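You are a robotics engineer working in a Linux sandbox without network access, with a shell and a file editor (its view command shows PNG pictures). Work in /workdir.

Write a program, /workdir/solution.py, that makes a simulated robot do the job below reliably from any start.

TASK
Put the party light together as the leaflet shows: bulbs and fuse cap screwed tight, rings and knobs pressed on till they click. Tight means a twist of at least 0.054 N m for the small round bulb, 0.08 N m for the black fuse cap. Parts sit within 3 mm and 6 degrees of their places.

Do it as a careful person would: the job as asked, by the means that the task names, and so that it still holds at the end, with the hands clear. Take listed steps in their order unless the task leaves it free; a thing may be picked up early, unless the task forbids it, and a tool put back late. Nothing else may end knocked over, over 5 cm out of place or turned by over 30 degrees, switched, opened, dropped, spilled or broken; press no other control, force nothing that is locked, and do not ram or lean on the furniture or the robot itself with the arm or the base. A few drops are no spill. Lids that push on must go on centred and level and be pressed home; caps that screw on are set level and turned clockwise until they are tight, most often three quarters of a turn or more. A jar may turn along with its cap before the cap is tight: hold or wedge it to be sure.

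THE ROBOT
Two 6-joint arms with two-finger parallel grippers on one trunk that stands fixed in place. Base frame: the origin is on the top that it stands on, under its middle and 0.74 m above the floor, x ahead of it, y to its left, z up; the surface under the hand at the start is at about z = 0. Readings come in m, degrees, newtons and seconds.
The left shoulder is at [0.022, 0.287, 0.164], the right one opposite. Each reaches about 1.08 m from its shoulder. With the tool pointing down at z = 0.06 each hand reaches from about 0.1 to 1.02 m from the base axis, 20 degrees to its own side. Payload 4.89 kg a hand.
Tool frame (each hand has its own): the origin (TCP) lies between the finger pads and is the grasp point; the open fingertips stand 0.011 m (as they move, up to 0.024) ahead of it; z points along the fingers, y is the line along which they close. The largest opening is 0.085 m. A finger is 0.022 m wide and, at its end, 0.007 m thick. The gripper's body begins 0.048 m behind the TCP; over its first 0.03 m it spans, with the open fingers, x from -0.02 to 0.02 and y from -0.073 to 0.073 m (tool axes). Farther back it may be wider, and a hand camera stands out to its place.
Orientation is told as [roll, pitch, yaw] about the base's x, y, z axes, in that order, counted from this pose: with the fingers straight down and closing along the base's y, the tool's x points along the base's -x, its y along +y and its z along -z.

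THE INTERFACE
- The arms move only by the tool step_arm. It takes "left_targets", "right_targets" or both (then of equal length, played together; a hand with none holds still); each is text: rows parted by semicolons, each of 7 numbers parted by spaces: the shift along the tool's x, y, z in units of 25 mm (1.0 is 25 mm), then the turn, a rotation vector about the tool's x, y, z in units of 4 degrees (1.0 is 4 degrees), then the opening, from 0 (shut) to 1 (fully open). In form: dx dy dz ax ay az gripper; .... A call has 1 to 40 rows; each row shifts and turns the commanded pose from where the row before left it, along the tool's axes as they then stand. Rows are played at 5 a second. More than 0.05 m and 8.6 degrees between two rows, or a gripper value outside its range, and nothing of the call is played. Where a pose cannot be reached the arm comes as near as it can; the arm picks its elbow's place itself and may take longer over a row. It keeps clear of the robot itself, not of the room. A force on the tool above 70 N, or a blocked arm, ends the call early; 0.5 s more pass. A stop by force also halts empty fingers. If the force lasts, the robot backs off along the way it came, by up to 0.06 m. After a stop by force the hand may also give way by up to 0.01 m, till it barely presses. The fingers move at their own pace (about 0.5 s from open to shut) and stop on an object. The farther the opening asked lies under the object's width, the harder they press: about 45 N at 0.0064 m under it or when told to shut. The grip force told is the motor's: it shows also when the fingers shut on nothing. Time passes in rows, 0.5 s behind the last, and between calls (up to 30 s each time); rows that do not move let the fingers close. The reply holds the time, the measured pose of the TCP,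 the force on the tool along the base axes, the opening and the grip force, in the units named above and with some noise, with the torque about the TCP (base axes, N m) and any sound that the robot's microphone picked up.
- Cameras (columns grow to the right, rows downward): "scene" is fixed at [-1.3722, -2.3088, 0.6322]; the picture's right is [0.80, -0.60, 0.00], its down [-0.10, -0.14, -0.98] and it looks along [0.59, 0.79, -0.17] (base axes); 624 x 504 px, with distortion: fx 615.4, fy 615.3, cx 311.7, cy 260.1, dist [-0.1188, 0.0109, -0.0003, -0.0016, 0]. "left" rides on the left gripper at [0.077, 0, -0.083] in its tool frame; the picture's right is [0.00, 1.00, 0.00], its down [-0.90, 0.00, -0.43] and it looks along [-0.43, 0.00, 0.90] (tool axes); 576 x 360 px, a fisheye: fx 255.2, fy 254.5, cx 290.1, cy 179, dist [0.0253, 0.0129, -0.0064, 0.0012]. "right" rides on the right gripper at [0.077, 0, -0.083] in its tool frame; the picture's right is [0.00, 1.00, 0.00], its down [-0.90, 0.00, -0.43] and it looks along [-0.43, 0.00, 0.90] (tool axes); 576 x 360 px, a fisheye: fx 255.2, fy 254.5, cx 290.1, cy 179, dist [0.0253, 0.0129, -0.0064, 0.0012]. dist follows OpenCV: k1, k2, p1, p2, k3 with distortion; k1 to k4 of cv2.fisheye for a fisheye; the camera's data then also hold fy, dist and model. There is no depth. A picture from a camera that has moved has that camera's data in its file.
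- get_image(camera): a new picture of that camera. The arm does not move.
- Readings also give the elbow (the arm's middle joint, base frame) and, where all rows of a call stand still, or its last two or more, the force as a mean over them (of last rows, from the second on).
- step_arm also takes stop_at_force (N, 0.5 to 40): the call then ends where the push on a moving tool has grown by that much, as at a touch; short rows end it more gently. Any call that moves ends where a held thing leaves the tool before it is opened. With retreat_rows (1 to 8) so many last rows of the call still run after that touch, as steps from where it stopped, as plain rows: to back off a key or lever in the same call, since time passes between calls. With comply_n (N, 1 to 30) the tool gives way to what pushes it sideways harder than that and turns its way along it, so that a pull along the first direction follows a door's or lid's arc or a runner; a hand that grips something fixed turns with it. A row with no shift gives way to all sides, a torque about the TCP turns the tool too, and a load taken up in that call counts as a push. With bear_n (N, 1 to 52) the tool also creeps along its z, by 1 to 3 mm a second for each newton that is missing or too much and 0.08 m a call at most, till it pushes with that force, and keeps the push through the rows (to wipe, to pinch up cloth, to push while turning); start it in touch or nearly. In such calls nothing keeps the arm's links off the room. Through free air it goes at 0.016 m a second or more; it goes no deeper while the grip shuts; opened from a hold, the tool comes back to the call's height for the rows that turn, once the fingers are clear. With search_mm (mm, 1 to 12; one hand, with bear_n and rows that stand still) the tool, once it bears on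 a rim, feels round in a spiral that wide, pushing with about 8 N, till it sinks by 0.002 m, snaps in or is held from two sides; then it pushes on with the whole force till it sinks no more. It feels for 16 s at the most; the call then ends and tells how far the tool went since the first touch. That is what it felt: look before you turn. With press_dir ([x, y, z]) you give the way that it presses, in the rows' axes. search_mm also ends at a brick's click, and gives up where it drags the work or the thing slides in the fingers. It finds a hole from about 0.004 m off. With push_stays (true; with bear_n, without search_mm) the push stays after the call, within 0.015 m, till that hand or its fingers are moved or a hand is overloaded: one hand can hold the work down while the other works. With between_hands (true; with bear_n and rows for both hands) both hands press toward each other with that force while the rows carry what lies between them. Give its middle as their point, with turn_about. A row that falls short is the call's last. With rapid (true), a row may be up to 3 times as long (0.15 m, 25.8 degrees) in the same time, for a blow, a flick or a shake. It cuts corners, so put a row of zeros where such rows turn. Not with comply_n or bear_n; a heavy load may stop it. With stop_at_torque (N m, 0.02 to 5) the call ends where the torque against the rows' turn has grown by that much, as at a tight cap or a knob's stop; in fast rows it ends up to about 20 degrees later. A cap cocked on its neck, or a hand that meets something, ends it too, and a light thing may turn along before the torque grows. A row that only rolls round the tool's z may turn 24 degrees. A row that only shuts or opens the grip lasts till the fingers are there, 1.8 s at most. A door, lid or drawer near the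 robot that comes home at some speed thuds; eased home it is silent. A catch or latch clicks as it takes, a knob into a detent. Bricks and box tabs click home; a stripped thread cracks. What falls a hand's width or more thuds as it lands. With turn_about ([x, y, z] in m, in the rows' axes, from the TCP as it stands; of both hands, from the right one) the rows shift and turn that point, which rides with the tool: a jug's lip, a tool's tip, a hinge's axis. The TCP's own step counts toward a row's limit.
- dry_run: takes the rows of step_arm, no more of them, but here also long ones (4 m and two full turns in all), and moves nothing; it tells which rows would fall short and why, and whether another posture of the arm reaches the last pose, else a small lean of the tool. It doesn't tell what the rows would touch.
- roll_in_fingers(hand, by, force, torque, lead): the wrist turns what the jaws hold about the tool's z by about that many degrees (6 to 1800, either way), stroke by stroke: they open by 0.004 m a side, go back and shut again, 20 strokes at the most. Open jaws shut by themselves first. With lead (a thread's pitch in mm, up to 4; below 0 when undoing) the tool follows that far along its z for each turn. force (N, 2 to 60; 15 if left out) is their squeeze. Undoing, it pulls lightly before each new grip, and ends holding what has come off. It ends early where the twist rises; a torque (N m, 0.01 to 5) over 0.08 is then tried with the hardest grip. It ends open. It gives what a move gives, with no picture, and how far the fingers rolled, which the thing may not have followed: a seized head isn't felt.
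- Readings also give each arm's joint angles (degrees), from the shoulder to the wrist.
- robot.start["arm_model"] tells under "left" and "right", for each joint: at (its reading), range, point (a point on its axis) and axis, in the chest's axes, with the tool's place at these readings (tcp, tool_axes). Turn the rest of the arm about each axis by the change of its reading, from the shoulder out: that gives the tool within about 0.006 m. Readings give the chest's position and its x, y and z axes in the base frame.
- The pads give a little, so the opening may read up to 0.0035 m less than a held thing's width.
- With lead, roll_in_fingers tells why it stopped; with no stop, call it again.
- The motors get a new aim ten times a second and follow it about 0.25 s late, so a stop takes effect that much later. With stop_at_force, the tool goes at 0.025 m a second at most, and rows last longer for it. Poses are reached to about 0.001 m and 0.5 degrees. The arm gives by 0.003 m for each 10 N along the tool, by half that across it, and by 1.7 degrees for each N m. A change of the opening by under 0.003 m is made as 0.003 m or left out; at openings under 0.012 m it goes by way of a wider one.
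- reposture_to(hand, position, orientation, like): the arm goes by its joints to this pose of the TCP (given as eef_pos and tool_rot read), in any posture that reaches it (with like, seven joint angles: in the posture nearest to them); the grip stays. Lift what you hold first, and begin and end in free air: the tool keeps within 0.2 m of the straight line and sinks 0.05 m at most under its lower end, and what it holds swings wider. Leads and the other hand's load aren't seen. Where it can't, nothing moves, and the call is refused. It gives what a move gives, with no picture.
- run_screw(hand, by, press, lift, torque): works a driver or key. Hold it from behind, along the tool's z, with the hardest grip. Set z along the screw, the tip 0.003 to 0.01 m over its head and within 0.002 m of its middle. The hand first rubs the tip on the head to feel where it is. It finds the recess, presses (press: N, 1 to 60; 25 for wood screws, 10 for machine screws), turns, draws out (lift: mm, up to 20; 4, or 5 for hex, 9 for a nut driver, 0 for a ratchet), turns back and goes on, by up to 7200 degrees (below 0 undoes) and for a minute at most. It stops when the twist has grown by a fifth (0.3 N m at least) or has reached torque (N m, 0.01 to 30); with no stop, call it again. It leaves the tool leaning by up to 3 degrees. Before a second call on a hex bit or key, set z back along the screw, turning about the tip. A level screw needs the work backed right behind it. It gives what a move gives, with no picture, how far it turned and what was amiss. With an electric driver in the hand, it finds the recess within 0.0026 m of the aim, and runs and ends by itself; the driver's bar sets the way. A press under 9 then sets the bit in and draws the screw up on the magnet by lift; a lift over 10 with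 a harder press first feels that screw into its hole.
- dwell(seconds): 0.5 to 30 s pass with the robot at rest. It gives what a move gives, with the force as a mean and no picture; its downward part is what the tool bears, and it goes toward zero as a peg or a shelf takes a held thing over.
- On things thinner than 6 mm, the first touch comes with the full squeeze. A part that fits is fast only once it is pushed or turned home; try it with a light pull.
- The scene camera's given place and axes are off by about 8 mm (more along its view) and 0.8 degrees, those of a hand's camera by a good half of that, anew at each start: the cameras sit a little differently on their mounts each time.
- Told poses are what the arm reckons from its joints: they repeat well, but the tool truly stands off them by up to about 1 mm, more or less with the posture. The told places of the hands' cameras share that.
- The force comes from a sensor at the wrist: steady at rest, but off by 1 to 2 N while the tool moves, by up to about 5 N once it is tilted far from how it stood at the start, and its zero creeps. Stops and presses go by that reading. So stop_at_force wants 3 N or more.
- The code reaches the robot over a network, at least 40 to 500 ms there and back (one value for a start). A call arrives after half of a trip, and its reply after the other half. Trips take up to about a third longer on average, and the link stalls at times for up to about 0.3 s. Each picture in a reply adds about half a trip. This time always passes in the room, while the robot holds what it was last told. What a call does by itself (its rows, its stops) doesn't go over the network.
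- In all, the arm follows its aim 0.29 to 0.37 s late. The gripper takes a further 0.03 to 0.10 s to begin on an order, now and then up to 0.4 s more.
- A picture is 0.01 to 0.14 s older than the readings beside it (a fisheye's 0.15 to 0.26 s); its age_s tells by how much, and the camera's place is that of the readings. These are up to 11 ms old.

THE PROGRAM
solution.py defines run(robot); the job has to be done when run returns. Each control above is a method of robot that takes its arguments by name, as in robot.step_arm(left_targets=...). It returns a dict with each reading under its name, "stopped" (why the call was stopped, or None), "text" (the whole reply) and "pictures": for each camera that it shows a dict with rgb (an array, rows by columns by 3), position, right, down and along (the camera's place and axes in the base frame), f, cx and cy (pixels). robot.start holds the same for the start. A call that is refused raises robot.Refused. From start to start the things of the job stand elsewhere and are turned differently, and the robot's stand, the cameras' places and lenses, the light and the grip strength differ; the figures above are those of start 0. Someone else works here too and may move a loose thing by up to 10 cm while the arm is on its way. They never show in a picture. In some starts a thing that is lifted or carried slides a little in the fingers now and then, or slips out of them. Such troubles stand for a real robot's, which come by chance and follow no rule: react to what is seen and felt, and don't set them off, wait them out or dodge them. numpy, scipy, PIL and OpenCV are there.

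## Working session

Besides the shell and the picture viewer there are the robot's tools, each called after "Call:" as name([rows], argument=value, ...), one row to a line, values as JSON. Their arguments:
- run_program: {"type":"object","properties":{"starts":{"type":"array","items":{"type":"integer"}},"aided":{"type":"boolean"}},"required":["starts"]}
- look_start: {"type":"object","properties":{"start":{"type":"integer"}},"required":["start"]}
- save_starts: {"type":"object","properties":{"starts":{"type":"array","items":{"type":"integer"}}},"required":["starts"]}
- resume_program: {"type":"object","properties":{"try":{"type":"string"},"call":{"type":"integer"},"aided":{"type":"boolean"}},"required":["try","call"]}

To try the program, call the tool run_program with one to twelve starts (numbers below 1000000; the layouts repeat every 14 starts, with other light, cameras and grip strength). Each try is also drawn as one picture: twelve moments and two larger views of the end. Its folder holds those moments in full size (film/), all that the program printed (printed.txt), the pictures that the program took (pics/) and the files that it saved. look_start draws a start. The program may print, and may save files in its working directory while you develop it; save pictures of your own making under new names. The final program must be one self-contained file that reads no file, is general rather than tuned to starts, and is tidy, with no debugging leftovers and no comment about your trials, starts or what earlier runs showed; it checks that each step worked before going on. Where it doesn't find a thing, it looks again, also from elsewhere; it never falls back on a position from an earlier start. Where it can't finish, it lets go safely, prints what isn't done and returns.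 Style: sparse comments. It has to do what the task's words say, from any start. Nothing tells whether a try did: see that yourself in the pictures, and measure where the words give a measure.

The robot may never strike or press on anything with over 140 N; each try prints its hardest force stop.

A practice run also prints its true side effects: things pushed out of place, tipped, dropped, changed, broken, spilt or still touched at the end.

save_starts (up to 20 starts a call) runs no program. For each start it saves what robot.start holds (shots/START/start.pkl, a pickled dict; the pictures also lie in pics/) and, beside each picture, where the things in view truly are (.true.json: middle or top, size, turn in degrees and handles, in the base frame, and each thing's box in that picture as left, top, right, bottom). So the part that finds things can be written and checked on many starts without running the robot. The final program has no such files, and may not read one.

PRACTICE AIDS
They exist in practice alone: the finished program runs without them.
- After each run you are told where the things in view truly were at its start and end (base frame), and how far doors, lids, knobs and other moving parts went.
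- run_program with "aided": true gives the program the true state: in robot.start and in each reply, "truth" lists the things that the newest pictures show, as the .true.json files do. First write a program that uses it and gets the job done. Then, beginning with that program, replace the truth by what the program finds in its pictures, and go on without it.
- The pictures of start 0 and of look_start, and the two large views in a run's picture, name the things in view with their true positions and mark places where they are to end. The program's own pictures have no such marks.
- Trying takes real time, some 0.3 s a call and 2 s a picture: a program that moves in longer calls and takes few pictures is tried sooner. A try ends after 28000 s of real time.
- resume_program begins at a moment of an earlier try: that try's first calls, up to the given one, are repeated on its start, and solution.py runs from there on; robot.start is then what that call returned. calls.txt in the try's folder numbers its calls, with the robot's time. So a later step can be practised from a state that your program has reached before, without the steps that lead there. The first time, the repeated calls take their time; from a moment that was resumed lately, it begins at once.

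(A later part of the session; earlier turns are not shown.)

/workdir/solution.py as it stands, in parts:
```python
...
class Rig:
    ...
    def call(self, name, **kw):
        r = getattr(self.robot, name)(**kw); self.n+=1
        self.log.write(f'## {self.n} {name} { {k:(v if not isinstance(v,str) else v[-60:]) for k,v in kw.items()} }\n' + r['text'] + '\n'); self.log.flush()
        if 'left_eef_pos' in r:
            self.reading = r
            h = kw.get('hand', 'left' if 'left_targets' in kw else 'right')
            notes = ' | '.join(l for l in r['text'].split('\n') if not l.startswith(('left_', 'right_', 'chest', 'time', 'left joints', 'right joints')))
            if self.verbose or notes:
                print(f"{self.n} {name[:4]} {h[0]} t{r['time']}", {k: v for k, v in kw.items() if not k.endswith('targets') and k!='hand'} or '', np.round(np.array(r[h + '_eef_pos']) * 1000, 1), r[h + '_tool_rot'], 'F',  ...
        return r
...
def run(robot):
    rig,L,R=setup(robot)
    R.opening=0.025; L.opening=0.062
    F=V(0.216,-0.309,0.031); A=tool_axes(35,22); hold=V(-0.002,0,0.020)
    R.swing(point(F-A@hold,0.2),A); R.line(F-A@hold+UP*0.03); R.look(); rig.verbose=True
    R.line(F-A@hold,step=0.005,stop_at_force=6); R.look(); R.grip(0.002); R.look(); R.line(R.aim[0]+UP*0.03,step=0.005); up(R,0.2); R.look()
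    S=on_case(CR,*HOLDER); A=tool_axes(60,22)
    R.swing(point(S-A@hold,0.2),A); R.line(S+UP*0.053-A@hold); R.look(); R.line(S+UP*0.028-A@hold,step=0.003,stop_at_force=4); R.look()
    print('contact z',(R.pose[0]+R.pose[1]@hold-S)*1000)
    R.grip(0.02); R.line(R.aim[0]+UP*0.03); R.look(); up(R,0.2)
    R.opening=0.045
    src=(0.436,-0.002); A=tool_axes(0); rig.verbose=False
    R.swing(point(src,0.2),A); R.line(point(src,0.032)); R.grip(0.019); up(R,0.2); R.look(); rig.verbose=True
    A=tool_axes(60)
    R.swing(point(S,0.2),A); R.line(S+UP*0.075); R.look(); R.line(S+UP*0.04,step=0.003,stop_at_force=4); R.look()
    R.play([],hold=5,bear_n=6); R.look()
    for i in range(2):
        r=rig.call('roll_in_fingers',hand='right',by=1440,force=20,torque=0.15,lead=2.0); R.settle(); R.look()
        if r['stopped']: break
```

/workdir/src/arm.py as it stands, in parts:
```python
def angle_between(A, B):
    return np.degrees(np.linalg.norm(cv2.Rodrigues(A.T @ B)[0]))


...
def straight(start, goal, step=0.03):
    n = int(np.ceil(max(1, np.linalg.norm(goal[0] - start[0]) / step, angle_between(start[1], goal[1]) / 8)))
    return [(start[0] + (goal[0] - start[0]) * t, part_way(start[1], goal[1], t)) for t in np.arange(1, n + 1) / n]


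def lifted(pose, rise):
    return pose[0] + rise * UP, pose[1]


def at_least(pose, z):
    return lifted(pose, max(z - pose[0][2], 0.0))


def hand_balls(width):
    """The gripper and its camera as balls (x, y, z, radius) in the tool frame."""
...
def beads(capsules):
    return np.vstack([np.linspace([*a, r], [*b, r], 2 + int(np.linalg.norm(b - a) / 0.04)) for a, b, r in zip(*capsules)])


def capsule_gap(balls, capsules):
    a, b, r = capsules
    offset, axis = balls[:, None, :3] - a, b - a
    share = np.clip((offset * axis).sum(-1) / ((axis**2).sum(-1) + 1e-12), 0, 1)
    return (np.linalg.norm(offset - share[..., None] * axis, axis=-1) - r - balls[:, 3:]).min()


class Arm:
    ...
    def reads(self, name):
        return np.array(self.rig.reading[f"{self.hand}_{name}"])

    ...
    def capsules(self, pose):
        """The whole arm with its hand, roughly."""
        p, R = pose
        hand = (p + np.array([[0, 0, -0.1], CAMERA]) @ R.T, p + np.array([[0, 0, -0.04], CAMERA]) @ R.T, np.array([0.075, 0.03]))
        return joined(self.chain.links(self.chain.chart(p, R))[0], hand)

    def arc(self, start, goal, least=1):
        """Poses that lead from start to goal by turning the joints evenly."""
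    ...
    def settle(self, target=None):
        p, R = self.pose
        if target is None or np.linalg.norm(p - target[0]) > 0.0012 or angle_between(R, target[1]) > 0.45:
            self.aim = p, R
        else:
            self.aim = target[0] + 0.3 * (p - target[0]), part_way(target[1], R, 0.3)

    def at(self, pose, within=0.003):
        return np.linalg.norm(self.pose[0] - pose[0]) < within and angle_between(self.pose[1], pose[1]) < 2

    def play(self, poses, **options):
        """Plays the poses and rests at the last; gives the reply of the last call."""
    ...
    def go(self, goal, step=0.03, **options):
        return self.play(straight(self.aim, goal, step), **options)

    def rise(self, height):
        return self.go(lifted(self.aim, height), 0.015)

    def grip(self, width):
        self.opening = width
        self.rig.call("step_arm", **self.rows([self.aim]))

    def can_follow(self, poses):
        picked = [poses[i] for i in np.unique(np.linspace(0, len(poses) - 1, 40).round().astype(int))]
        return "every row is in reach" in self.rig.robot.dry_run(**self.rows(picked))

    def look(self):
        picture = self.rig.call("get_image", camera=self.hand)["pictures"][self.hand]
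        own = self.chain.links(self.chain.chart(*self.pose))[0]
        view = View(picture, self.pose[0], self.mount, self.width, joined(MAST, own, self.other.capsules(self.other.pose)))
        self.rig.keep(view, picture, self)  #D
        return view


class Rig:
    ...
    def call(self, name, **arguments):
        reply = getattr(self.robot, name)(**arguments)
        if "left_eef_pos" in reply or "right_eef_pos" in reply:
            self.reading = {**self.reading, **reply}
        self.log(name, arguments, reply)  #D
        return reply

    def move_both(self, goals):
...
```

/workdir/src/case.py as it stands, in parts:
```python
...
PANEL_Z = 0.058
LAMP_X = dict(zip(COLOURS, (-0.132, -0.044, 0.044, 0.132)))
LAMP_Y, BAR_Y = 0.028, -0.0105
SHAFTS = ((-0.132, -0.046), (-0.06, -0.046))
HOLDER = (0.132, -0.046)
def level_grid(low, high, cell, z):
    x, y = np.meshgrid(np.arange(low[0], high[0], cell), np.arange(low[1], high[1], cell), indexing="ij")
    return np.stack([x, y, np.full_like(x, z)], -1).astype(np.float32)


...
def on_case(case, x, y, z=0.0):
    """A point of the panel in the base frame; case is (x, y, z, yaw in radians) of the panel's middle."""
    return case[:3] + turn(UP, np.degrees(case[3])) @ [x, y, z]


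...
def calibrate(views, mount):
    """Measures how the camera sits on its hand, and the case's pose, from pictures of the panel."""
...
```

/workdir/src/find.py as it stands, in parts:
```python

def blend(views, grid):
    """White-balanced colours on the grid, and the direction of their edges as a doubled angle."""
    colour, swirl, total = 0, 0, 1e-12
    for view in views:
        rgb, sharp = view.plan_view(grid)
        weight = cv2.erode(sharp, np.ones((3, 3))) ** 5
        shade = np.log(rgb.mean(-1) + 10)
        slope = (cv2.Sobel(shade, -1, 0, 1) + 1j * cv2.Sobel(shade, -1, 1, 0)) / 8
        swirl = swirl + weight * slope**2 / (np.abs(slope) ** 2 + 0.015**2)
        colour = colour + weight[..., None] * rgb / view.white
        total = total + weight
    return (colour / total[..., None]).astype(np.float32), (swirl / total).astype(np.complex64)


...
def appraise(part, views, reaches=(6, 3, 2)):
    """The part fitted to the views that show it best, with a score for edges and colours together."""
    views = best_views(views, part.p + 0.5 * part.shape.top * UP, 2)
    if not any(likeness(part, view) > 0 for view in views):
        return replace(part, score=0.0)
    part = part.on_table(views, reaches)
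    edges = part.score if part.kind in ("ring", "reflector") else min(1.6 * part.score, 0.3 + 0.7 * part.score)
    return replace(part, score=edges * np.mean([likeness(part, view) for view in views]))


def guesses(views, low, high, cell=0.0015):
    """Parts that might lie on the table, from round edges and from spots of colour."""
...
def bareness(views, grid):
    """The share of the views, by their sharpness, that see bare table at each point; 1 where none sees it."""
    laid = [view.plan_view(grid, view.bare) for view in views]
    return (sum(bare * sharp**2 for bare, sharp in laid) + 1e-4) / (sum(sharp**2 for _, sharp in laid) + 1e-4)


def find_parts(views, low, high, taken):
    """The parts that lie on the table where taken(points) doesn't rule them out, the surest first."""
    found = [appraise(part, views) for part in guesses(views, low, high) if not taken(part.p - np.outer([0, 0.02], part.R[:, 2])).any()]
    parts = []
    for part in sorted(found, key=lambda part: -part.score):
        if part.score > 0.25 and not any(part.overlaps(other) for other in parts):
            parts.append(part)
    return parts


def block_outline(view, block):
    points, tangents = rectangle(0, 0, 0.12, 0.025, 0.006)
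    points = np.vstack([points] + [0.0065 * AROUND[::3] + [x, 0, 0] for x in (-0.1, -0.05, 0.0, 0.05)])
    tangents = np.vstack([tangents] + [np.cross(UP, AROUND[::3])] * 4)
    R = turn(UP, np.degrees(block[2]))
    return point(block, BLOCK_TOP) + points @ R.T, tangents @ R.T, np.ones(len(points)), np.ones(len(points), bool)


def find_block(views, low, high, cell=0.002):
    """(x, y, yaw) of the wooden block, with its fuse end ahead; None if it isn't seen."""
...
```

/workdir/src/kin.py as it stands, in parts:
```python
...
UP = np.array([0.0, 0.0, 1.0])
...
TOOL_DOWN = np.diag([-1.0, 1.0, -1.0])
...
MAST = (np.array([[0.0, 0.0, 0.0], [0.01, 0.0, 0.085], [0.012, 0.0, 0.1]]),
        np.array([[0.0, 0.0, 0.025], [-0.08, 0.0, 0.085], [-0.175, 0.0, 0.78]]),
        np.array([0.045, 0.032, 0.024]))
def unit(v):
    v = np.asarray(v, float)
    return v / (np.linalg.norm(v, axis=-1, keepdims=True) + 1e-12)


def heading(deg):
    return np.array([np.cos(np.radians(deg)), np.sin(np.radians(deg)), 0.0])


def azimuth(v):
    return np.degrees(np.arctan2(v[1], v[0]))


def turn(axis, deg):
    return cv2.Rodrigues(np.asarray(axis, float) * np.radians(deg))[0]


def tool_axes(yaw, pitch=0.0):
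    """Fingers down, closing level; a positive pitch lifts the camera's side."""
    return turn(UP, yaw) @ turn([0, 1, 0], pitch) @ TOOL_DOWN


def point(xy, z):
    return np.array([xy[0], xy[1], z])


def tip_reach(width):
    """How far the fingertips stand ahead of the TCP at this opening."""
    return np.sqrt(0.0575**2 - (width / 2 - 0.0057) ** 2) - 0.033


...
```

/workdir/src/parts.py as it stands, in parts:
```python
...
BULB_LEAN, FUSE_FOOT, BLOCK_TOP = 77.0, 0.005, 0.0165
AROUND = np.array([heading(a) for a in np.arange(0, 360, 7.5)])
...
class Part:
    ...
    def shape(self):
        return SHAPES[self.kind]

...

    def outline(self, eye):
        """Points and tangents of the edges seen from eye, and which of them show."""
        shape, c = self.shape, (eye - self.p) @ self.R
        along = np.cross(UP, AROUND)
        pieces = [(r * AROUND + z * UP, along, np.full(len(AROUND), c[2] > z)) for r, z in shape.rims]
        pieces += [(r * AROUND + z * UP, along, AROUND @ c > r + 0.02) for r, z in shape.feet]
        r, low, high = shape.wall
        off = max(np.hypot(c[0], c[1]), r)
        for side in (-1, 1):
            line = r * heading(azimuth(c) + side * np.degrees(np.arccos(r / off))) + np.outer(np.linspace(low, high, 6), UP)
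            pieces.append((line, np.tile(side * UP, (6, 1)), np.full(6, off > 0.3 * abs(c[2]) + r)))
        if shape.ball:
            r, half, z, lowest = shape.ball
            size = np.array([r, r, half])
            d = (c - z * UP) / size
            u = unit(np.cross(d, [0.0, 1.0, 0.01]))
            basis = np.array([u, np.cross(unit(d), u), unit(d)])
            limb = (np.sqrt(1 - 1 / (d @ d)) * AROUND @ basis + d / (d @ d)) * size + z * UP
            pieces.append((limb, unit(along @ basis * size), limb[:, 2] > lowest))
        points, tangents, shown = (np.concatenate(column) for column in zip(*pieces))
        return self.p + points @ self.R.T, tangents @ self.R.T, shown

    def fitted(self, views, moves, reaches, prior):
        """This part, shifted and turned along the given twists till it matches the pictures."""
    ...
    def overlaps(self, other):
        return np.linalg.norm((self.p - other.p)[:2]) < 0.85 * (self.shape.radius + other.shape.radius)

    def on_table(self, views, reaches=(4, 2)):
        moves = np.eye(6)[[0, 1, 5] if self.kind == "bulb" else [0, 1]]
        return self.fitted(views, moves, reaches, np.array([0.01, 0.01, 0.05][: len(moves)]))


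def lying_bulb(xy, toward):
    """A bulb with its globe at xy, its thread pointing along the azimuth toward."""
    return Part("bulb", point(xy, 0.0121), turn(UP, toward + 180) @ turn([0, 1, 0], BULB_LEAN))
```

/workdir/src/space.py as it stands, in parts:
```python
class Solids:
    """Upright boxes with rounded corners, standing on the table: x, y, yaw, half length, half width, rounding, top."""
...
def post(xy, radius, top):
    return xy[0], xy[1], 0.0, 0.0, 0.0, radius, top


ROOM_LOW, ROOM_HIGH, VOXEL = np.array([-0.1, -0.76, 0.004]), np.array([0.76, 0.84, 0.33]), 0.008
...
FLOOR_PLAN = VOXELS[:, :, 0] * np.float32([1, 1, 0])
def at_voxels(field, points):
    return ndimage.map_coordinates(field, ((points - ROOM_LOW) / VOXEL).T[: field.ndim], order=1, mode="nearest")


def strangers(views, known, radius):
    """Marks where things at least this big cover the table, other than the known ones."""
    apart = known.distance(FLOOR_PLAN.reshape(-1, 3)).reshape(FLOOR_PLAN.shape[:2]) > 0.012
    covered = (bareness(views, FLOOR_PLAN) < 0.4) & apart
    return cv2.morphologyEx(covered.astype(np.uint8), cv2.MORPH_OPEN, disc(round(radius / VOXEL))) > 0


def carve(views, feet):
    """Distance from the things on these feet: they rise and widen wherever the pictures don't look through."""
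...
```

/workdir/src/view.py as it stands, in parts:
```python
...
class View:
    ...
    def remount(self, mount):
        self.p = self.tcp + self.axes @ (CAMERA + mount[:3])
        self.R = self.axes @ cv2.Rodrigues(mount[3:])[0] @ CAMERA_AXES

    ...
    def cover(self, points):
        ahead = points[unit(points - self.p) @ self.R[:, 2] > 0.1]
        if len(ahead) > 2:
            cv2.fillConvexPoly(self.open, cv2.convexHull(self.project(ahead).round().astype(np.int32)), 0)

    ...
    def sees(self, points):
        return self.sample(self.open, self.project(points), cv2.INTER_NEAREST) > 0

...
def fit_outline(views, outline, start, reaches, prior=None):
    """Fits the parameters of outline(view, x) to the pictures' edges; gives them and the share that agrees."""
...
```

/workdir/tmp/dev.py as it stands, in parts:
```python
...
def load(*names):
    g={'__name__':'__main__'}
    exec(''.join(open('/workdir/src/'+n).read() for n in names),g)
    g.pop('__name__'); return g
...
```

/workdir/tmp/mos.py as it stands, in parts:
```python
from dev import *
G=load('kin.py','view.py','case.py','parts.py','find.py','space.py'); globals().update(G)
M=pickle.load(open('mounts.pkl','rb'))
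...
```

```bash
cd /workdir/src; python3 - <<'EOF'
f=open('find.py').read()
a=f.index('def find_parts'); b=f.index('def block_outline')
f=f[:a]+'''def surest(parts):
    """The likely ones among parts that compete for the same places."""
    kept = []
    for part in sorted(parts, key=lambda part: -part.score):
        if part.score > LIKELY and not any(part.overlaps(other) for other in kept):
            kept.append(part)
    return kept


'''+f[b:]
f=f.replace("\n\ndef blend(","\nLIKELY = 0.25\n\n\ndef blend(",1)
open('find.py','w').write(f)
p=open('parts.py').read()
p=p.replace('''    def outline(self, eye):''','''    def seen_from(self, pose):
        """This part in the frame of the tool at that pose."""
        return replace(self, p=(self.p - pose[0]) @ pose[1], R=pose[1].T @ self.R)

    def carried(self, pose):
        """Where this part, given in the tool frame, is with the tool at that pose."""
        return replace(self, p=pose[0] + pose[1] @ self.p, R=pose[1] @ self.R)

    def balls(self):
        if self.kind == "bulb":
            return np.array([[*self.p, 0.0125], [*(self.p - 0.022 * self.R[:, 2]), 0.008]])
        radius, top = self.shape.radius, self.shape.top
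        return np.array([[*(self.p + z * self.R[:, 2]), radius] for z in np.linspace(min(radius, top / 2), max(top - radius, top / 2), 2)])

    def outline(self, eye):''')
open('parts.py','w').write(p)
EOF
cat > world.py <<'EOF'


TABLE_LOW, TABLE_HIGH = np.array([-0.06, -0.72]), np.array([0.7, 0.8])
LAMPS = {colour: (x, LAMP_Y) for colour, x in LAMP_X.items()}


class World:
    """What is known of the table: the case and what is on it, the block, the loose parts and all the rest."""

    def __init__(self, arms):
        self.feet = [post(arm.chain.base, 0.076, 0.1) for arm in arms] + [post((0, 0), 0.045, 0.03)]
        self.case = self.block = self.clutter = self.room = None
        self.parts, self.doubts = [], []
        self.stacks = {spot: [(0.026, 0.006), (0.008, 0.02)] for spot in LAMPS.values()}
        self.stacks.update({spot: [(0.008, 0.02)] for spot in (*SHAFTS, HOLDER)})

    def fixed(self, sink=0.0):
        rows = [(*self.case[:2], self.case[3], 0.18, 0.075, 0.0, PANEL_Z - sink)]
        return rows + ([] if self.block is None else [(*self.block, 0.12, 0.025, 0.0, BLOCK_TOP)])

    def solids(self, without=None):
        """Everything known on the table, but for one loose part or one spot of the panel."""
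        rows = self.fixed(0.006 if without in self.stacks else 0.0)
        for spot, stack in self.stacks.items():
            rows += [post(on_case(self.case, *spot), r, PANEL_Z + top) for r, top in stack if spot != without]
        for part in self.parts:
            if part is not without and part.kind == "bulb":
                rows += [post(ball, ball[3], ball[2] + ball[3]) for ball in part.balls()]
            elif part is not without:
                rows.append(post(part.p, part.shape.radius, part.p[2] + part.shape.top))
        return Solids(rows)

    def is_taken(self, points):
        return (Solids(self.fixed() + self.feet).distance(points * [1, 1, 0]) < 0.008) | (at_voxels(self.clutter, points) > 0.5)

    def map_table(self, views):
        """Starts the picture of the table afresh from views that cover all of it."""
        self.block = find_block(views, TABLE_LOW, TABLE_HIGH)
        shadows = [(*foot[:5], foot[5] + 0.07, foot[6]) for foot in self.feet]
        self.clutter = ndimage.binary_dilation(strangers(views, Solids(self.fixed() + shadows), 0.048)).astype(float)
        self.parts = []
        self.update(views, TABLE_LOW, TABLE_HIGH)
        sure = [post(part.p, part.shape.radius + 0.005, 0.02) for part in self.parts if part.score > 0.4]
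        rims = [(*row[:5], 0.025, row[6]) for row in self.fixed()]
        self.room = carve(views, strangers(views, Solids(rims + shadows + sure), 0.024))
        depth = ndimage.distance_transform_edt(strangers(views, Solids(self.fixed() + self.feet + sure), 0.008) & (self.clutter == 0))
        self.doubts = []
        for xy in sorted(FLOOR_PLAN[depth > 1][:, :2], key=lambda xy: -at_voxels(depth, point(xy, 0)[None])[0]):
            if (xy > TABLE_LOW).all() and (xy < TABLE_HIGH).all() and all(np.linalg.norm(xy - other) > 0.07 for other in self.doubts):
                self.doubts.append(xy)
        if self.block is not None:
            self.parts.append(self.fuse_in_block())

    def fuse_in_block(self):
        return Part("fuse", point(self.block, FUSE_FOOT) + 0.1 * heading(np.degrees(self.block[2])), np.eye(3), score=0.5)

    def update(self, views, low, high):
        """Brings the loose parts between low and high up to date."""
        def shows(part):
            rim = part.p + 0.5 * part.shape.top * UP + part.shape.radius * AROUND
            inside = (part.p[:2] > low).all() and (part.p[:2] < high).all()
            return inside and part.kind != "fuse" and any(view.sees(rim).mean() > 0.8 for view in views)

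        shown = [part for part in self.parts if shows(part)]
        hidden = [part for part in self.parts if part not in shown]
        fresh = [part for part in guesses(views, low, high) if not self.is_taken(part.balls()[:, :3]).any()]
        found = surest(appraise(part, views) for part in shown + fresh)
        found = [part for part in found if not any(part.overlaps(other) for other in hidden)]
        unclear = [replace(part, score=0.5 * part.score) for part in shown if not any(part.overlaps(other) for other in found)
                   and bareness(views, point(part.p, 0.0) + 0.7 * part.shape.radius * AROUND[None]).mean() < 0.6]
        self.parts = hidden + found + unclear

    def matches(self, kind, colour):
        return [part for part in self.parts if part.kind == kind and colour in (None, part.colour) and part.score > LIKELY]

    def sight_case(self, view, held=None):
        """Corrects the case's pose by one picture; False if the picture doesn't bear it out."""
        if held is not None:
            view.cover(held.outline(view.p)[0])
        for spot, stack in self.stacks.items():
            for r, top in stack:
                view.cover(on_case(self.case, *spot) + np.vstack([r * AROUND, r * AROUND + top * UP]))
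        case, agreement = fit_outline([view], panel_outline, self.case, (5, 2.5, 1.5), np.array([0.003, 0.003, 0.0002, 0.02]))
        note(f"   case {np.round((case - self.case) * 1000, 1)} {agreement:.2f}")  #D
        if agreement > 0.4:
            self.case = np.array([*case[:2], self.case[2], case[3]])
        return agreement > 0.4
EOF
cat > plan.py <<'EOF'


TRAVEL_HEIGHTS = (0.12, 0.16, 0.2, 0.26, 0.33)
PARKING = [np.array([swing, 0.3, 0.3, 0.0, 90.0, 0.0]) for swing in (-55, -90, -125, -158, -20)]
YAWS = range(-180, 180, 15)


class Stuck(Exception):
    """A step that can't be done."""


@dataclass
class Option:
    """A way to do something: the poses that it needs, the first being where the arm arrives."""

    arm: Arm
    poses: list
    cost: float = 0.0
    tag: tuple = ()


class Planner:
    def __init__(self, world):
        self.world = world

    def gap(self, arm, pose, opening, solids, berth=0.0, load=None):
        """The least room left round the arm at this pose, and the arm as balls."""
        links, allowed = arm.chain.links(arm.chain.chart(*pose))
        hand = hand_balls(opening) if load is None else np.vstack([hand_balls(opening), load.balls()])
        hand[:, :3] = pose[0] + hand[:, :3] @ pose[1].T
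        wrist, rest = beads([part[7:] for part in links]), beads([part[2:7] for part in links])
        balls = np.vstack([hand, wrist, rest])
        centres, radii = balls[:, :3], balls[:, 3]
        gaps = [(solids.distance(centres) - radii).min() - berth,
                (at_voxels(self.world.room, centres * [1, 1, 1]) + np.maximum(centres[:, 2] - ROOM_HIGH[2], 0) - radii).min() - 0.004,
                (centres[:, 2] - radii)[radii > 0.015].min() - 0.005,
                capsule_gap(np.vstack([hand, wrist]), [part[:4] for part in links]),
                capsule_gap(balls, MAST)]
        return (min(gaps) if allowed else -1.0), balls

    def route(self, arm, goal, other):
        """A clear path for the arm to the goal, past the other arm's capsules; None if there is none."""
        solids, opening, chain = self.world.solids(), max(arm.width, arm.opening), arm.chain

        def room(pose, berth):
            gap, balls = self.gap(arm, pose, opening, solids, berth, arm.held if berth else None)
            return min(gap, capsule_gap(balls, other) - 0.01)

        least = min(0.0, room(arm.aim, 0.0) - 0.002)
        for reach in (None, 0.33, 0.5):
            for z in TRAVEL_HEIGHTS:
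                ends = at_least(arm.aim, z), at_least(goal, z)
                charts = [chain.chart(*pose) for pose in ends]
                stops = [ends[0], *(chain.pose([c[0], reach, c[2], 0.0, 90.0, c[5]]) for c in charts if reach), ends[1]]
                level = [pose for a, b in zip(stops, stops[1:]) for pose in arm.arc(a, b)]
                up, down = straight(arm.aim, ends[0]), straight(ends[1], goal)
                if all(room(pose, 0.015) > least for pose in level[::-1]) and all(room(pose, 0.0) > least for pose in up + down):
                    return up + level + down
        return None

    def follow(self, arm, path):
        reply = arm.play(path)
        return reply["stopped"] is None and arm.at(path[-1])

    def park(self, arm, chart):
        path = self.route(arm, arm.chain.pose(chart), arm.other.capsules(arm.other.aim))
        arm.parked = path is not None and arm.can_follow(path) and self.follow(arm, path)
        return arm.parked

    def rate(self, options, opening, solids):
        """The options that are clear of the table's things, best first, each with the arm's balls."""
        rated = []
        for option in options:
            gap, balls = 1.0, []
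            for pose in reversed(option.poses):
                here, body = self.gap(option.arm, pose, opening, solids)
                gap, balls = min(gap, here), balls + [body]
                if gap < 0.002:
                    break
            else:
                roll = [option.arm.chain.chart(*pose)[5] for pose in (option.arm.aim, option.poses[0])]
                cost = option.cost + 3000 * max(0.015 - gap, 0) + 0.03 * abs(roll[0] - roll[1]) + 3 * option.arm.parked
                rated.append((cost, option, np.vstack(balls)))
        return [entry[1:] for entry in sorted(rated, key=lambda entry: entry[0])]

    def arrive(self, options, opening, without=None):
        """Takes an arm to the best option that works, with the other arm out of its way; None if none does."""
        for option, balls in self.rate(options, opening, self.world.solids(without))[:40]:
            arm, idle = option.arm, option.arm.other
            if arm.held is None:
                arm.opening = opening
            for chart in [None] * idle.parked + PARKING:
                other = idle.capsules(idle.aim if chart is None else idle.chain.pose(chart))
                path = capsule_gap(balls, other) > 0.012 and self.route(arm, option.poses[0], other)
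                if path and (chart is None or self.park(idle, chart)):
                    if arm.can_follow(path + option.poses):
                        arm.parked = False
                        self.follow(arm, path)
                        return option
                    note(f"   dry run says no: {arm.hand} {option.tag}")  #D
                    break
        return None
EOF
cat > job.py <<'EOF'


@dataclass(frozen=True)
class Fit:
    """How a kind of part is held, and heights above the panel for the origin of its shape."""

    width: float  # between the jaws
    foot: float  # fingertips above its underside
    entry: float  # where it begins to go on
    rest: float  # where it is let go
    play: float  # how much higher it may come to rest


FITS = {
    "reflector": Fit(0.0372, 0.003, 0.02, 0.006, 0.003),
    "bulb": Fit(0.0244, 0.0, 0.049, 0.0435, 0.0035),
    "dome": Fit(0.0464, 0.013, 0.048, 0.006, 0.002),
    "ring": Fit(0.0592, 0.003, 0.05, 0.0013, 0.003),
    "fuse": Fit(0.0064, 0.023, 0.022, 0.003, 0.004),
    "cap": Fit(0.0248, 0.008, 0.023, 0.0174, 0.0015),
    "knob": Fit(0.0252, 0.005, 0.014, 0.0032, 0.003),
}
SQUEEZE, SPARE = 0.005, 0.017
STEEPEST = 46
# Hand poses for the overview: x, y to the hand's own side, yaw of the left hand.
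SURVEY = ((0.5, 0.16, 0), (0.5, 0.5, 0), (0.52, 0.46, -150), (0.52, 0.17, -170), (0.32, 0.15, -170), (0.2, 0.16, -175),
          (0.3, 0.15, -90), (0.36, 0.42, -135), (0.3, 0.66, -100), (0.34, 0.6, 0), (0.26, 0.17, 0))
STEPS = ([(kind, spot, colour) for kind in ("reflector", "bulb", "dome", "ring") for colour, spot in LAMPS.items()]
         + [("fuse", HOLDER, None), ("cap", HOLDER, None)] + [("knob", spot, None) for spot in SHAFTS])


def grasp_pose(part, yaw, pitch):
    """The pose in which the jaws take the part; a bulb's yaw counts from its axis."""
    fit, tilt = FITS[part.kind], np.clip(pitch / 25, -1, 1)
    if part.kind == "bulb":
        R = tool_axes(azimuth(part.R[:, 2]) + yaw, pitch)
        return part.p - R @ [-0.004 * tilt, 0, 0.018], R
    R = tool_axes(yaw, pitch)
    foot = fit.foot + 0.005 * abs(np.sin(np.radians(pitch)))
    return part.p + foot * UP - R @ [-0.006 * tilt, 0, tip_reach(fit.width)], R


def lean(held):
    return np.degrees(np.arccos(np.clip(-held.R[2, 2], -1, 1)))


def setting_pose(held, p, yaw, axis=UP):
    """The pose that puts the held part's origin at p, with its axis as given when yaw is zero."""
    now = TOOL_DOWN @ held.R[:, 2]
    R = turn(UP, yaw) @ turn(unit(np.cross(now, axis)), np.degrees(np.arccos(np.clip(now @ axis, -1, 1)))) @ TOOL_DOWN
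    return p - R @ held.p, R


class Job:
    def __init__(self, robot):
        self.rig = Rig(robot)
        self.arms = self.rig.arms
        self.world = World(self.arms)
        self.planner = Planner(self.world)

    # Looking

    def survey(self):
        """Looks over the whole table with both hands and maps it."""
        views = {arm: [] for arm in self.arms}
        self.rig.move_both([at_least(arm.aim, 0.32) for arm in self.arms])
        for x, y, yaw in SURVEY:
            self.rig.move_both([(np.array([x, side * y, 0.3]), tool_axes(side * yaw)) for side in (1, -1)])
            for arm in self.arms:
                arm.parked = False
                views[arm].append(arm.look())
        results = {arm: calibrate(views[arm], arm.mount) for arm in self.arms}
        if not any(results.values()):
            raise Stuck("the case isn't in sight")
        for arm, result in results.items():
            note(f"calibration {arm.hand} {result and np.round(np.hstack(result) * 1000, 1)}")  #D
            if result and self.world.room is None:
                arm.mount = result[0]
            for view in views[arm]:
                view.remount(arm.mount)
        self.world.case = max(filter(None, results.values()), key=lambda result: result[2])[1]
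        self.world.map_table([view for arm in self.arms for view in views[arm]])
        note(" ".join(f"{p.name}({p.p[0]:.2f},{p.p[1]:.2f}){p.score:.2f}" for p in self.world.parts), f"doubts {len(self.world.doubts)}")  #D
        return views

    def calibrate_closely(self, arm, views):
        """Measures the camera's mount again, now with close views of the panel from several sides."""
        for x, yaw, pitch in ((-0.08, 90, 0), (0.0, 30, 0), (0.08, 90, 20), (0.05, 160, 0), (-0.03, -90, 0)):
            p = on_case(self.world.case, x, 0.0, 0.1)
            options = [Option(arm, [(p, tool_axes(np.degrees(self.world.case[3]) + yaw + off, pitch))], abs(off)) for off in (0, -30, 30)]
            if self.planner.arrive(options, 0.085):
                views = views + [arm.look()]
        result = calibrate(views, arm.mount)
        note(f"calibration {arm.hand} {len(views)} {result and np.round(np.hstack(result) * 1000, 1)}")  #D
        if result:
            arm.mount, self.world.case = result[:2]

    def glance(self, arm, xy):
        view = arm.look()
        self.world.update([view], xy[:2] - 0.13, xy[:2] + 0.13)
        return view

    def inspect(self, xy):
        options = [Option(arm, [(point(xy, 0.14), tool_axes(yaw, pitch))], pitch + self.distance(arm, xy))
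                   for arm in self.arms for yaw in YAWS[::2] for pitch in (0, 25)]
        option = self.planner.arrive(options, 0.085)
        if option:
            self.glance(option.arm, xy)

    def survey_again(self):
        x, y, yaw = SURVEY[-2]
        for arm, side in zip(self.arms, (1, -1)):
            self.planner.arrive([Option(arm, [(np.array([x, side * y, 0.3]), tool_axes(side * yaw))])], 0.085)
        self.survey()

    def locate(self, kind, colour):
        """The surest part of this kind; searches the table if none is known."""
        for again in (False, True):
            if again:
                self.survey_again()
            while not self.world.matches(kind, colour) and self.world.doubts:
                note(f"   search {kind} at {self.world.doubts[0]}")  #D
                self.inspect(self.world.doubts.pop(0))
            if self.world.matches(kind, colour):
                return max(self.world.matches(kind, colour), key=lambda part: part.score)
        raise Stuck(f"no {kind} is to be found")

    def confirm(self, arm, part, around):
        """Looks at a part under the hand; gives it as it lies now, or None if it isn't there."""
        if part.kind == "fuse":
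            seen = part.on_table([arm.look()], (6, 3, 2))
        elif around:
            self.glance(arm, part.p)
            same = [other for other in self.world.matches(part.kind, part.colour) if np.linalg.norm(other.p - part.p) < 0.015]
            note(f"   glance {[(np.round((o.p - part.p)[:2] * 1000, 1), round(o.score, 2)) for o in same]}")  #D
            return same[0] if same else None
        else:
            seen = appraise(part, [arm.look()], (5, 3, 2))
        note(f"   confirm {np.round((seen.p - part.p)[:2] * 1000, 1)} {angle_between(seen.R, part.R):.1f} {seen.score:.2f}")  #D
        if seen.score < 0.15:
            part.score *= 0.7
            return None
        part.p, part.R = seen.p, seen.R
        return part

    def check_hold(self, arm, view):
        """Measures again how the part sits between the fingers."""
        part, (_, R) = arm.held.carried(arm.pose), arm.pose
        moves = [[*axis, 0, 0, 0] for axis in R.T] + [[0, 0, 0, *axis] for axis in (R[:, 1], np.cross(R[:, 1], part.R[:, 2]))]
        loose = part.fitted([view], np.array(moves), (8, 4, 2), np.array([0.003, 0.0003, 0.003, 0.1, 0.05 if part.kind == "bulb" else 0.003]))
        firm = part.fitted([view], np.array(moves), (3, 2), np.array([0.0003, 0.0002, 0.0001, 0.03 if part.kind == "bulb" else 0.002, 0.03 if part.kind == "bulb" else 0.002]))
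        for name, q in (("loose", loose), ("firm", firm)):  #D
            note(f"   hold {name} {np.round((q.p - part.p) @ R * 1000, 1)} {np.round(np.degrees(cv2.Rodrigues(q.R @ part.R.T)[0][:, 0]) @ R, 1)} {q.score:.2f}")  #D
        arm.held = (loose if loose.score > firm.score + 0.15 else firm).seen_from(arm.pose)

    # Taking and setting down

    @staticmethod
    def distance(arm, p):
        return 25 * np.linalg.norm(p[:2] - arm.chain.base[:2])

    def holds(self, arm):
        return abs(arm.width - FITS[arm.held.kind].width) < 0.003 and arm.reads("grip_force") > 5

    def setting_options(self, arm, held, spot):
        fit, case = FITS[held.kind], self.world.case
        for yaw in YAWS:
            poses = [setting_pose(held, on_case(case, *spot, z), yaw) for z in (max(fit.entry + 0.04, 0.08), fit.entry + 0.008, fit.rest)]
            facing = heading(yaw) @ unit(on_case(case, 0.5 * spot[0], BAR_Y) - on_case(case, *spot))
            yield Option(arm, poses, 8 * facing * np.sign(spot[1]), (yaw,))

    def grasp_options(self, part, spot):
        fit = FITS[part.kind]
        usual = part.seen_from(grasp_pose(part, 0, 40 if part.kind == "bulb" else 0))
        for arm in self.arms:
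            able = self.planner.rate(self.setting_options(arm, usual, spot), fit.width + SPARE, self.world.solids(spot))
            for yaw in YAWS:
                for pitch in (40, 33, 25, 12, 0, -15, -25):
                    pose = grasp_pose(part, yaw, pitch)
                    slant = lean(part.seen_from(pose))
                    cost = self.distance(arm, part.p) + 150 * (not able)
                    if part.kind == "bulb":
                        askew = min(abs(yaw), 180 - abs(yaw))
                        if askew > 45:
                            continue
                        cost += askew + (slant - 37 if slant < STEEPEST and askew <= 15 else 100 + abs(pitch))
                    else:
                        cost += abs(pitch) + 5 * (pitch < 0)
                    yield Option(arm, [at_least(pose, 0.125), lifted(pose, self.hover(part)), pose], cost, (yaw, pitch))

    @staticmethod
    def hover(part):
        return part.shape.top - FITS[part.kind].foot + 0.016

    def take(self, part, spot):
        """Picks the part up; gives the arm that holds it, or None."""
        fit = FITS[part.kind]
        opening = fit.width + SPARE
        option = self.planner.arrive(self.grasp_options(part, spot), opening, part)
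        if option is None:
            note(f"   no way to {part.name} {part.p}")  #D
            part.score *= 0.6
            return None
        arm = option.arm
        note(f"take {part.name} {np.round(part.p, 3)} {arm.hand} {option.tag}")  #D
        part = self.confirm(arm, part, around=True)
        if part is None:
            return None
        pose = grasp_pose(part, *option.tag)
        if self.planner.gap(arm, pose, opening, self.world.solids(part))[0] < 0.001:
            note("   no room")  #D
            return None
        arm.go(lifted(pose, self.hover(part)), 0.015)
        if self.confirm(arm, part, around=False):
            pose = grasp_pose(part, *option.tag)
            arm.go(lifted(pose, self.hover(part) - 0.008))
            arm.go(pose, 0.004, stop_at_force=6)
            if arm.at(pose, 0.002):
                arm.grip(fit.width - SQUEEZE)
                arm.held = part.seen_from(arm.pose)
                arm.held.p[1] = 0.0
                note(f"   grip {arm.width} {arm.reads('grip_force')}")  #D
                if self.holds(arm):
                    self.world.parts.remove(part)
                    arm.go(lifted(arm.aim, 0.03), 0.008)
                else:
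                    arm.held = None
                    arm.grip(opening)
        arm.go(at_least(arm.aim, 0.125), 0.02)
        return arm if arm.held else None

    def let_go(self, arm, rise):
        arm.grip(FITS[arm.held.kind].width + 0.012)
        arm.held = None
        arm.rise(rise)

    def lay_down(self, arm):
        """Puts the held part on a free spot of the table, where it can be taken anew."""
        held, world = arm.held, self.world
        lying = lying_bulb((0, 0), 180) if held.kind == "bulb" else replace(held, p=np.zeros(3), R=np.eye(3))
        spots = level_grid((0.15, -0.4), (0.46, 0.6), 0.02, 0.0).reshape(-1, 3)
        room = np.minimum(Solids(list(world.solids().rows) + world.feet).distance(spots), at_voxels(world.room, spots + 0.03 * UP))
        room -= np.max([np.maximum(0.27 - np.linalg.norm(spots - other.chain.base, axis=1), 0) for other in self.arms], 0)
        axis = unit(lying.R[:, 2] * [0, 0, 1] + lying.R[0, 2] * unit(TOOL_DOWN @ held.R[:, 2] * [1, 1, 0]))
        options = []
        for i in np.argsort(-room)[:24:3]:
            for yaw in YAWS[::2]:
                pose = setting_pose(held, spots[i] + lying.p, yaw, axis)
                again = grasp_pose(held.carried(pose), 0, 40) if held.kind == "bulb" else pose
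                options.append(Option(arm, [at_least(pose, 0.125), again, pose], -300 * room[i]))
        option = self.planner.arrive(options, FITS[held.kind].width + SPARE)
        if option is None:
            raise Stuck(f"there is no room to put the {held.name} down")
        note(f"   lay down at {np.round(option.poses[-1][0], 3)}")  #D
        arm.go(lifted(option.poses[-1], 0.02), 0.015)
        arm.go(option.poses[-1], 0.003, stop_at_force=4)
        world.parts.append(replace(held.carried(arm.pose), score=1.0))
        self.let_go(arm, 0.09)

    def seat(self, arm, spot):
        """Sets the held part into its place on the panel; False if it doesn't get there."""
        fit, world = FITS[arm.held.kind], self.world
        option = lean(arm.held) < STEEPEST + 4 and self.planner.arrive(self.setting_options(arm, arm.held, spot), fit.width + 0.012, spot)
        if not option:
            return False
        note(f"   seat {option.tag}")  #D

        def pose_at(z):
            return setting_pose(arm.held, on_case(world.case, *spot, z), option.tag[0])

        def above_rest():
            return arm.held.carried(arm.pose).p[2] - world.case[2] - fit.rest

        for _ in range(4):
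            for _ in range(3):
                if not self.holds(arm):
                    return False
                view = arm.look()
                self.check_hold(arm, view)
                world.sight_case(view, arm.held.carried(arm.pose))
                goal = pose_at(fit.entry + 0.008)
                if arm.at(goal, 0.0015):
                    break
                arm.go(goal, 0.012)
            arm.go(pose_at(fit.entry + 0.003))
            arm.go(pose_at(fit.rest - 0.0005), 0.002, stop_at_force=4)
            note(f"   down {above_rest() * 1000:.1f} {arm.reads('wrist_force')}")  #D
            if above_rest() > fit.play and arm.held.kind not in ("bulb", "fuse") and self.holds(arm):
                arm.play([arm.aim], bear_n=8, search_mm=3, press_dir=list(-arm.aim[1][2]))
                note(f"   felt {above_rest() * 1000:.1f} {arm.reads('wrist_force')}")  #D
            if above_rest() < fit.play and self.holds(arm):
                world.stacks[spot].append((arm.held.shape.radius, fit.rest + arm.held.shape.top))
                self.let_go(arm, 0.045)
                return True
            arm.go(lifted(arm.aim, fit.entry + 0.008 - fit.rest - above_rest()), 0.005)
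        return False

    # Making fast

    def come_over(self, spot, z, opening, sweep=0):
        """Brings an empty, upright hand over a spot of the panel; gives the arm and the pose at height z."""
        options = []
        for arm in self.arms:
            for yaw in YAWS:
                poses = [(on_case(self.world.case, *spot, z), tool_axes(yaw - off)) for off in range(0, sweep + 1, 40)]
                rolls = [arm.chain.chart(*pose)[5] for pose in poses]
                if np.ptp(rolls) < sweep + 1:
                    options.append(Option(arm, [lifted(poses[0], 0.045), *poses], 10 * arm.parked, (yaw,)))
        option = self.planner.arrive(options, opening, spot)
        if option is None:
            raise Stuck("no hand gets there")
        self.world.sight_case(option.arm.look())
        return option.arm, (on_case(self.world.case, *spot, z), tool_axes(*option.tag))

    def screw(self, spot, z, opening, force, torque, lead):
        arm, pose = self.come_over(spot, z, opening, 160)
        arm.go(lifted(pose, 0.03))
        arm.go(pose, 0.004, stop_at_force=6)
        tight, rolled = False, 0
        for _ in range(4):
            reply = self.rig.call("roll_in_fingers", hand=arm.hand, by=1440, force=force, torque=torque, lead=lead)
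            arm.settle()
            rolled += reply["fingers rolled"]
            arm.opening = opening
            tight = "torque asked for" in (reply["stopped"] or "")
            note(f"   rolled {reply['fingers rolled']} {reply['stopped']} z {(arm.pose[0][2] - self.world.case[2]) * 1000:.1f}")  #D
            if tight:
                break
            arm.play(arm.arc(arm.aim, (point(pose[0], arm.aim[0][2]), pose[1])))
        arm.grip(opening)
        arm.rise(0.06)
        arm.look()  #D
        return tight

    def press(self, spot, z, opening, pressing, force):
        arm, pose = self.come_over(spot, z, opening)
        arm.go(lifted(pose, 0.008), 0.005, stop_at_force=6)
        arm.grip(pressing)
        arm.go(lifted(pose, -0.001), 0.002, stop_at_force=4)
        note(f"   touch z {(arm.pose[0][2] - self.world.case[2]) * 1000:.1f}")  #D
        for push in (force, force + 12):
            clicked = "snap" in arm.play([arm.aim] * 6, bear_n=push)["text"]
            note(f"   press {push} {clicked} z {(arm.pose[0][2] - self.world.case[2]) * 1000:.1f}")  #D
            if clicked:
                break
        arm.go(lifted(pose, 0.008), 0.004)
        arm.grip(opening)
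        arm.rise(0.05)
        return clicked

    def make_fast(self, kind, spot):
        if kind == "bulb":
            return self.screw(spot, 0.055, 0.04, 15, 0.1, 2.5)
        if kind == "cap":
            return self.screw(spot, 0.0495, 0.04, 20, 0.15, 1.6)
        if kind == "ring":
            return self.press(spot, 0.035, 0.062, 0.05, 30)
        if kind == "knob":
            return self.press(spot, 0.045, 0.0, 0.0, 30)
        return True

    def fit_part(self, kind, spot, colour):
        for _ in range(10):
            arm = self.take(self.locate(kind, colour if kind == "dome" else None), spot)
            if arm is None:
                continue
            if self.seat(arm, spot):
                if not self.make_fast(kind, spot):
                    raise Stuck("it doesn't come fast")
                return
            if self.holds(arm):
                self.lay_down(arm)
            else:
                note(f"   LOST {arm.width} at {arm.pose[0]}")  #D
                arm.held = None
                self.world.doubts.insert(0, arm.pose[0][:2])
        raise Stuck("it doesn't go in")

    def clear_away(self):
        for arm in self.arms:
            if arm.held is not None and self.holds(arm):
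                self.lay_down(arm)
            if not arm.parked and self.world.room is not None:
                any(self.planner.park(arm, chart) for chart in PARKING)


def run(robot):
    job, left = Job(robot), list(STEPS)
    try:
        views = job.survey()
        for arm in job.arms:
            job.calibrate_closely(arm, views[arm])
        while left:
            note(f"== {left[0][0]} {left[0][2]} t={job.rig.reading['time']} call {job.rig.count}")  #D
            job.fit_part(*left[0])
            left.pop(0)
    except (Stuck, robot.Refused) as trouble:
        print(f"Stopped: {trouble}. Not done:", ", ".join(f"{colour or ''} {kind}".strip() for kind, _, colour in left))
    job.clear_away()
    finish(job, left)  #D
EOF
cat > dbg.py <<'EOF'


import pickle, time
np.set_printoptions(suppress=True, linewidth=200)
NOTES = open('notes.txt', 'w'); LOG = open('log.txt', 'w'); KEPT = []; T0 = time.time()
def note(*a):
    print(*a, file=NOTES, flush=True)
def _log(self, name, kw, r):
    self.count += 1
    LOG.write(f'## {self.count} {name} { {k:(v if not isinstance(v,str) else v[-60:]) for k,v in kw.items()} }\n' + r['text'] + '\n'); LOG.flush()
    extra = ' | '.join(l for l in r['text'].split('\n') if not l.startswith(('left_', 'right_', 'chest', 'time', 'left joints', 'right joints', 'fingers rolled', 'strokes')))
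    if extra and name != 'get_image': note(f'   [{self.count} {name[:4]}] {extra[:260]}')
def _keep(self, view, picture, arm):
    KEPT.append(dict(n=len(KEPT), call=self.count, hand=arm.hand, tcp=view.tcp, width=view.width, mount=arm.mount, capsules=view.capsules, pose=arm.pose,
                     held=arm.held and (arm.held.kind, arm.held.p, arm.held.R, arm.held.colour), picture={k: (cv2.imencode('.png', v)[1] if k == 'rgb' else v) for k, v in picture.items()},
                     case=WORLD[0].case if WORLD else None))
    with open('views.pkl', 'ab') as f: pickle.dump(KEPT[-1], f)
    KEPT[-1] = None
    note(f'   pic {len(KEPT) - 1}') if len(KEPT) > 22 else None
Rig.log, Rig.keep, Rig.count = _log, _keep, 0
WORLD = []
_wi = World.__init__
def _winit(self, arms): _wi(self, arms); WORLD.append(self)
World.__init__ = _winit
def finish(job, left):
    print('left', len(left), 'sim', job.rig.reading['time'], 'real', round(time.time() - T0))
EOF
cat > build.sh <<'EOF'
#!/bin/bash
cd /workdir/src
F="kin.py view.py case.py parts.py find.py space.py arm.py world.py plan.py job.py"
if [ "$1" = final ]; then cat $F | grep -v '#D$' > ../solution.py; else cat $F dbg.py "$@" > ../solution.py; fi
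python3 -m pyflakes ../solution.py 2>/dev/null; python3 -c "import ast;ast.parse(open('/workdir/solution.py').read())"
EOF
./build.sh; wc -l ../solution.py
```

```text
1482 ../solution.py
```

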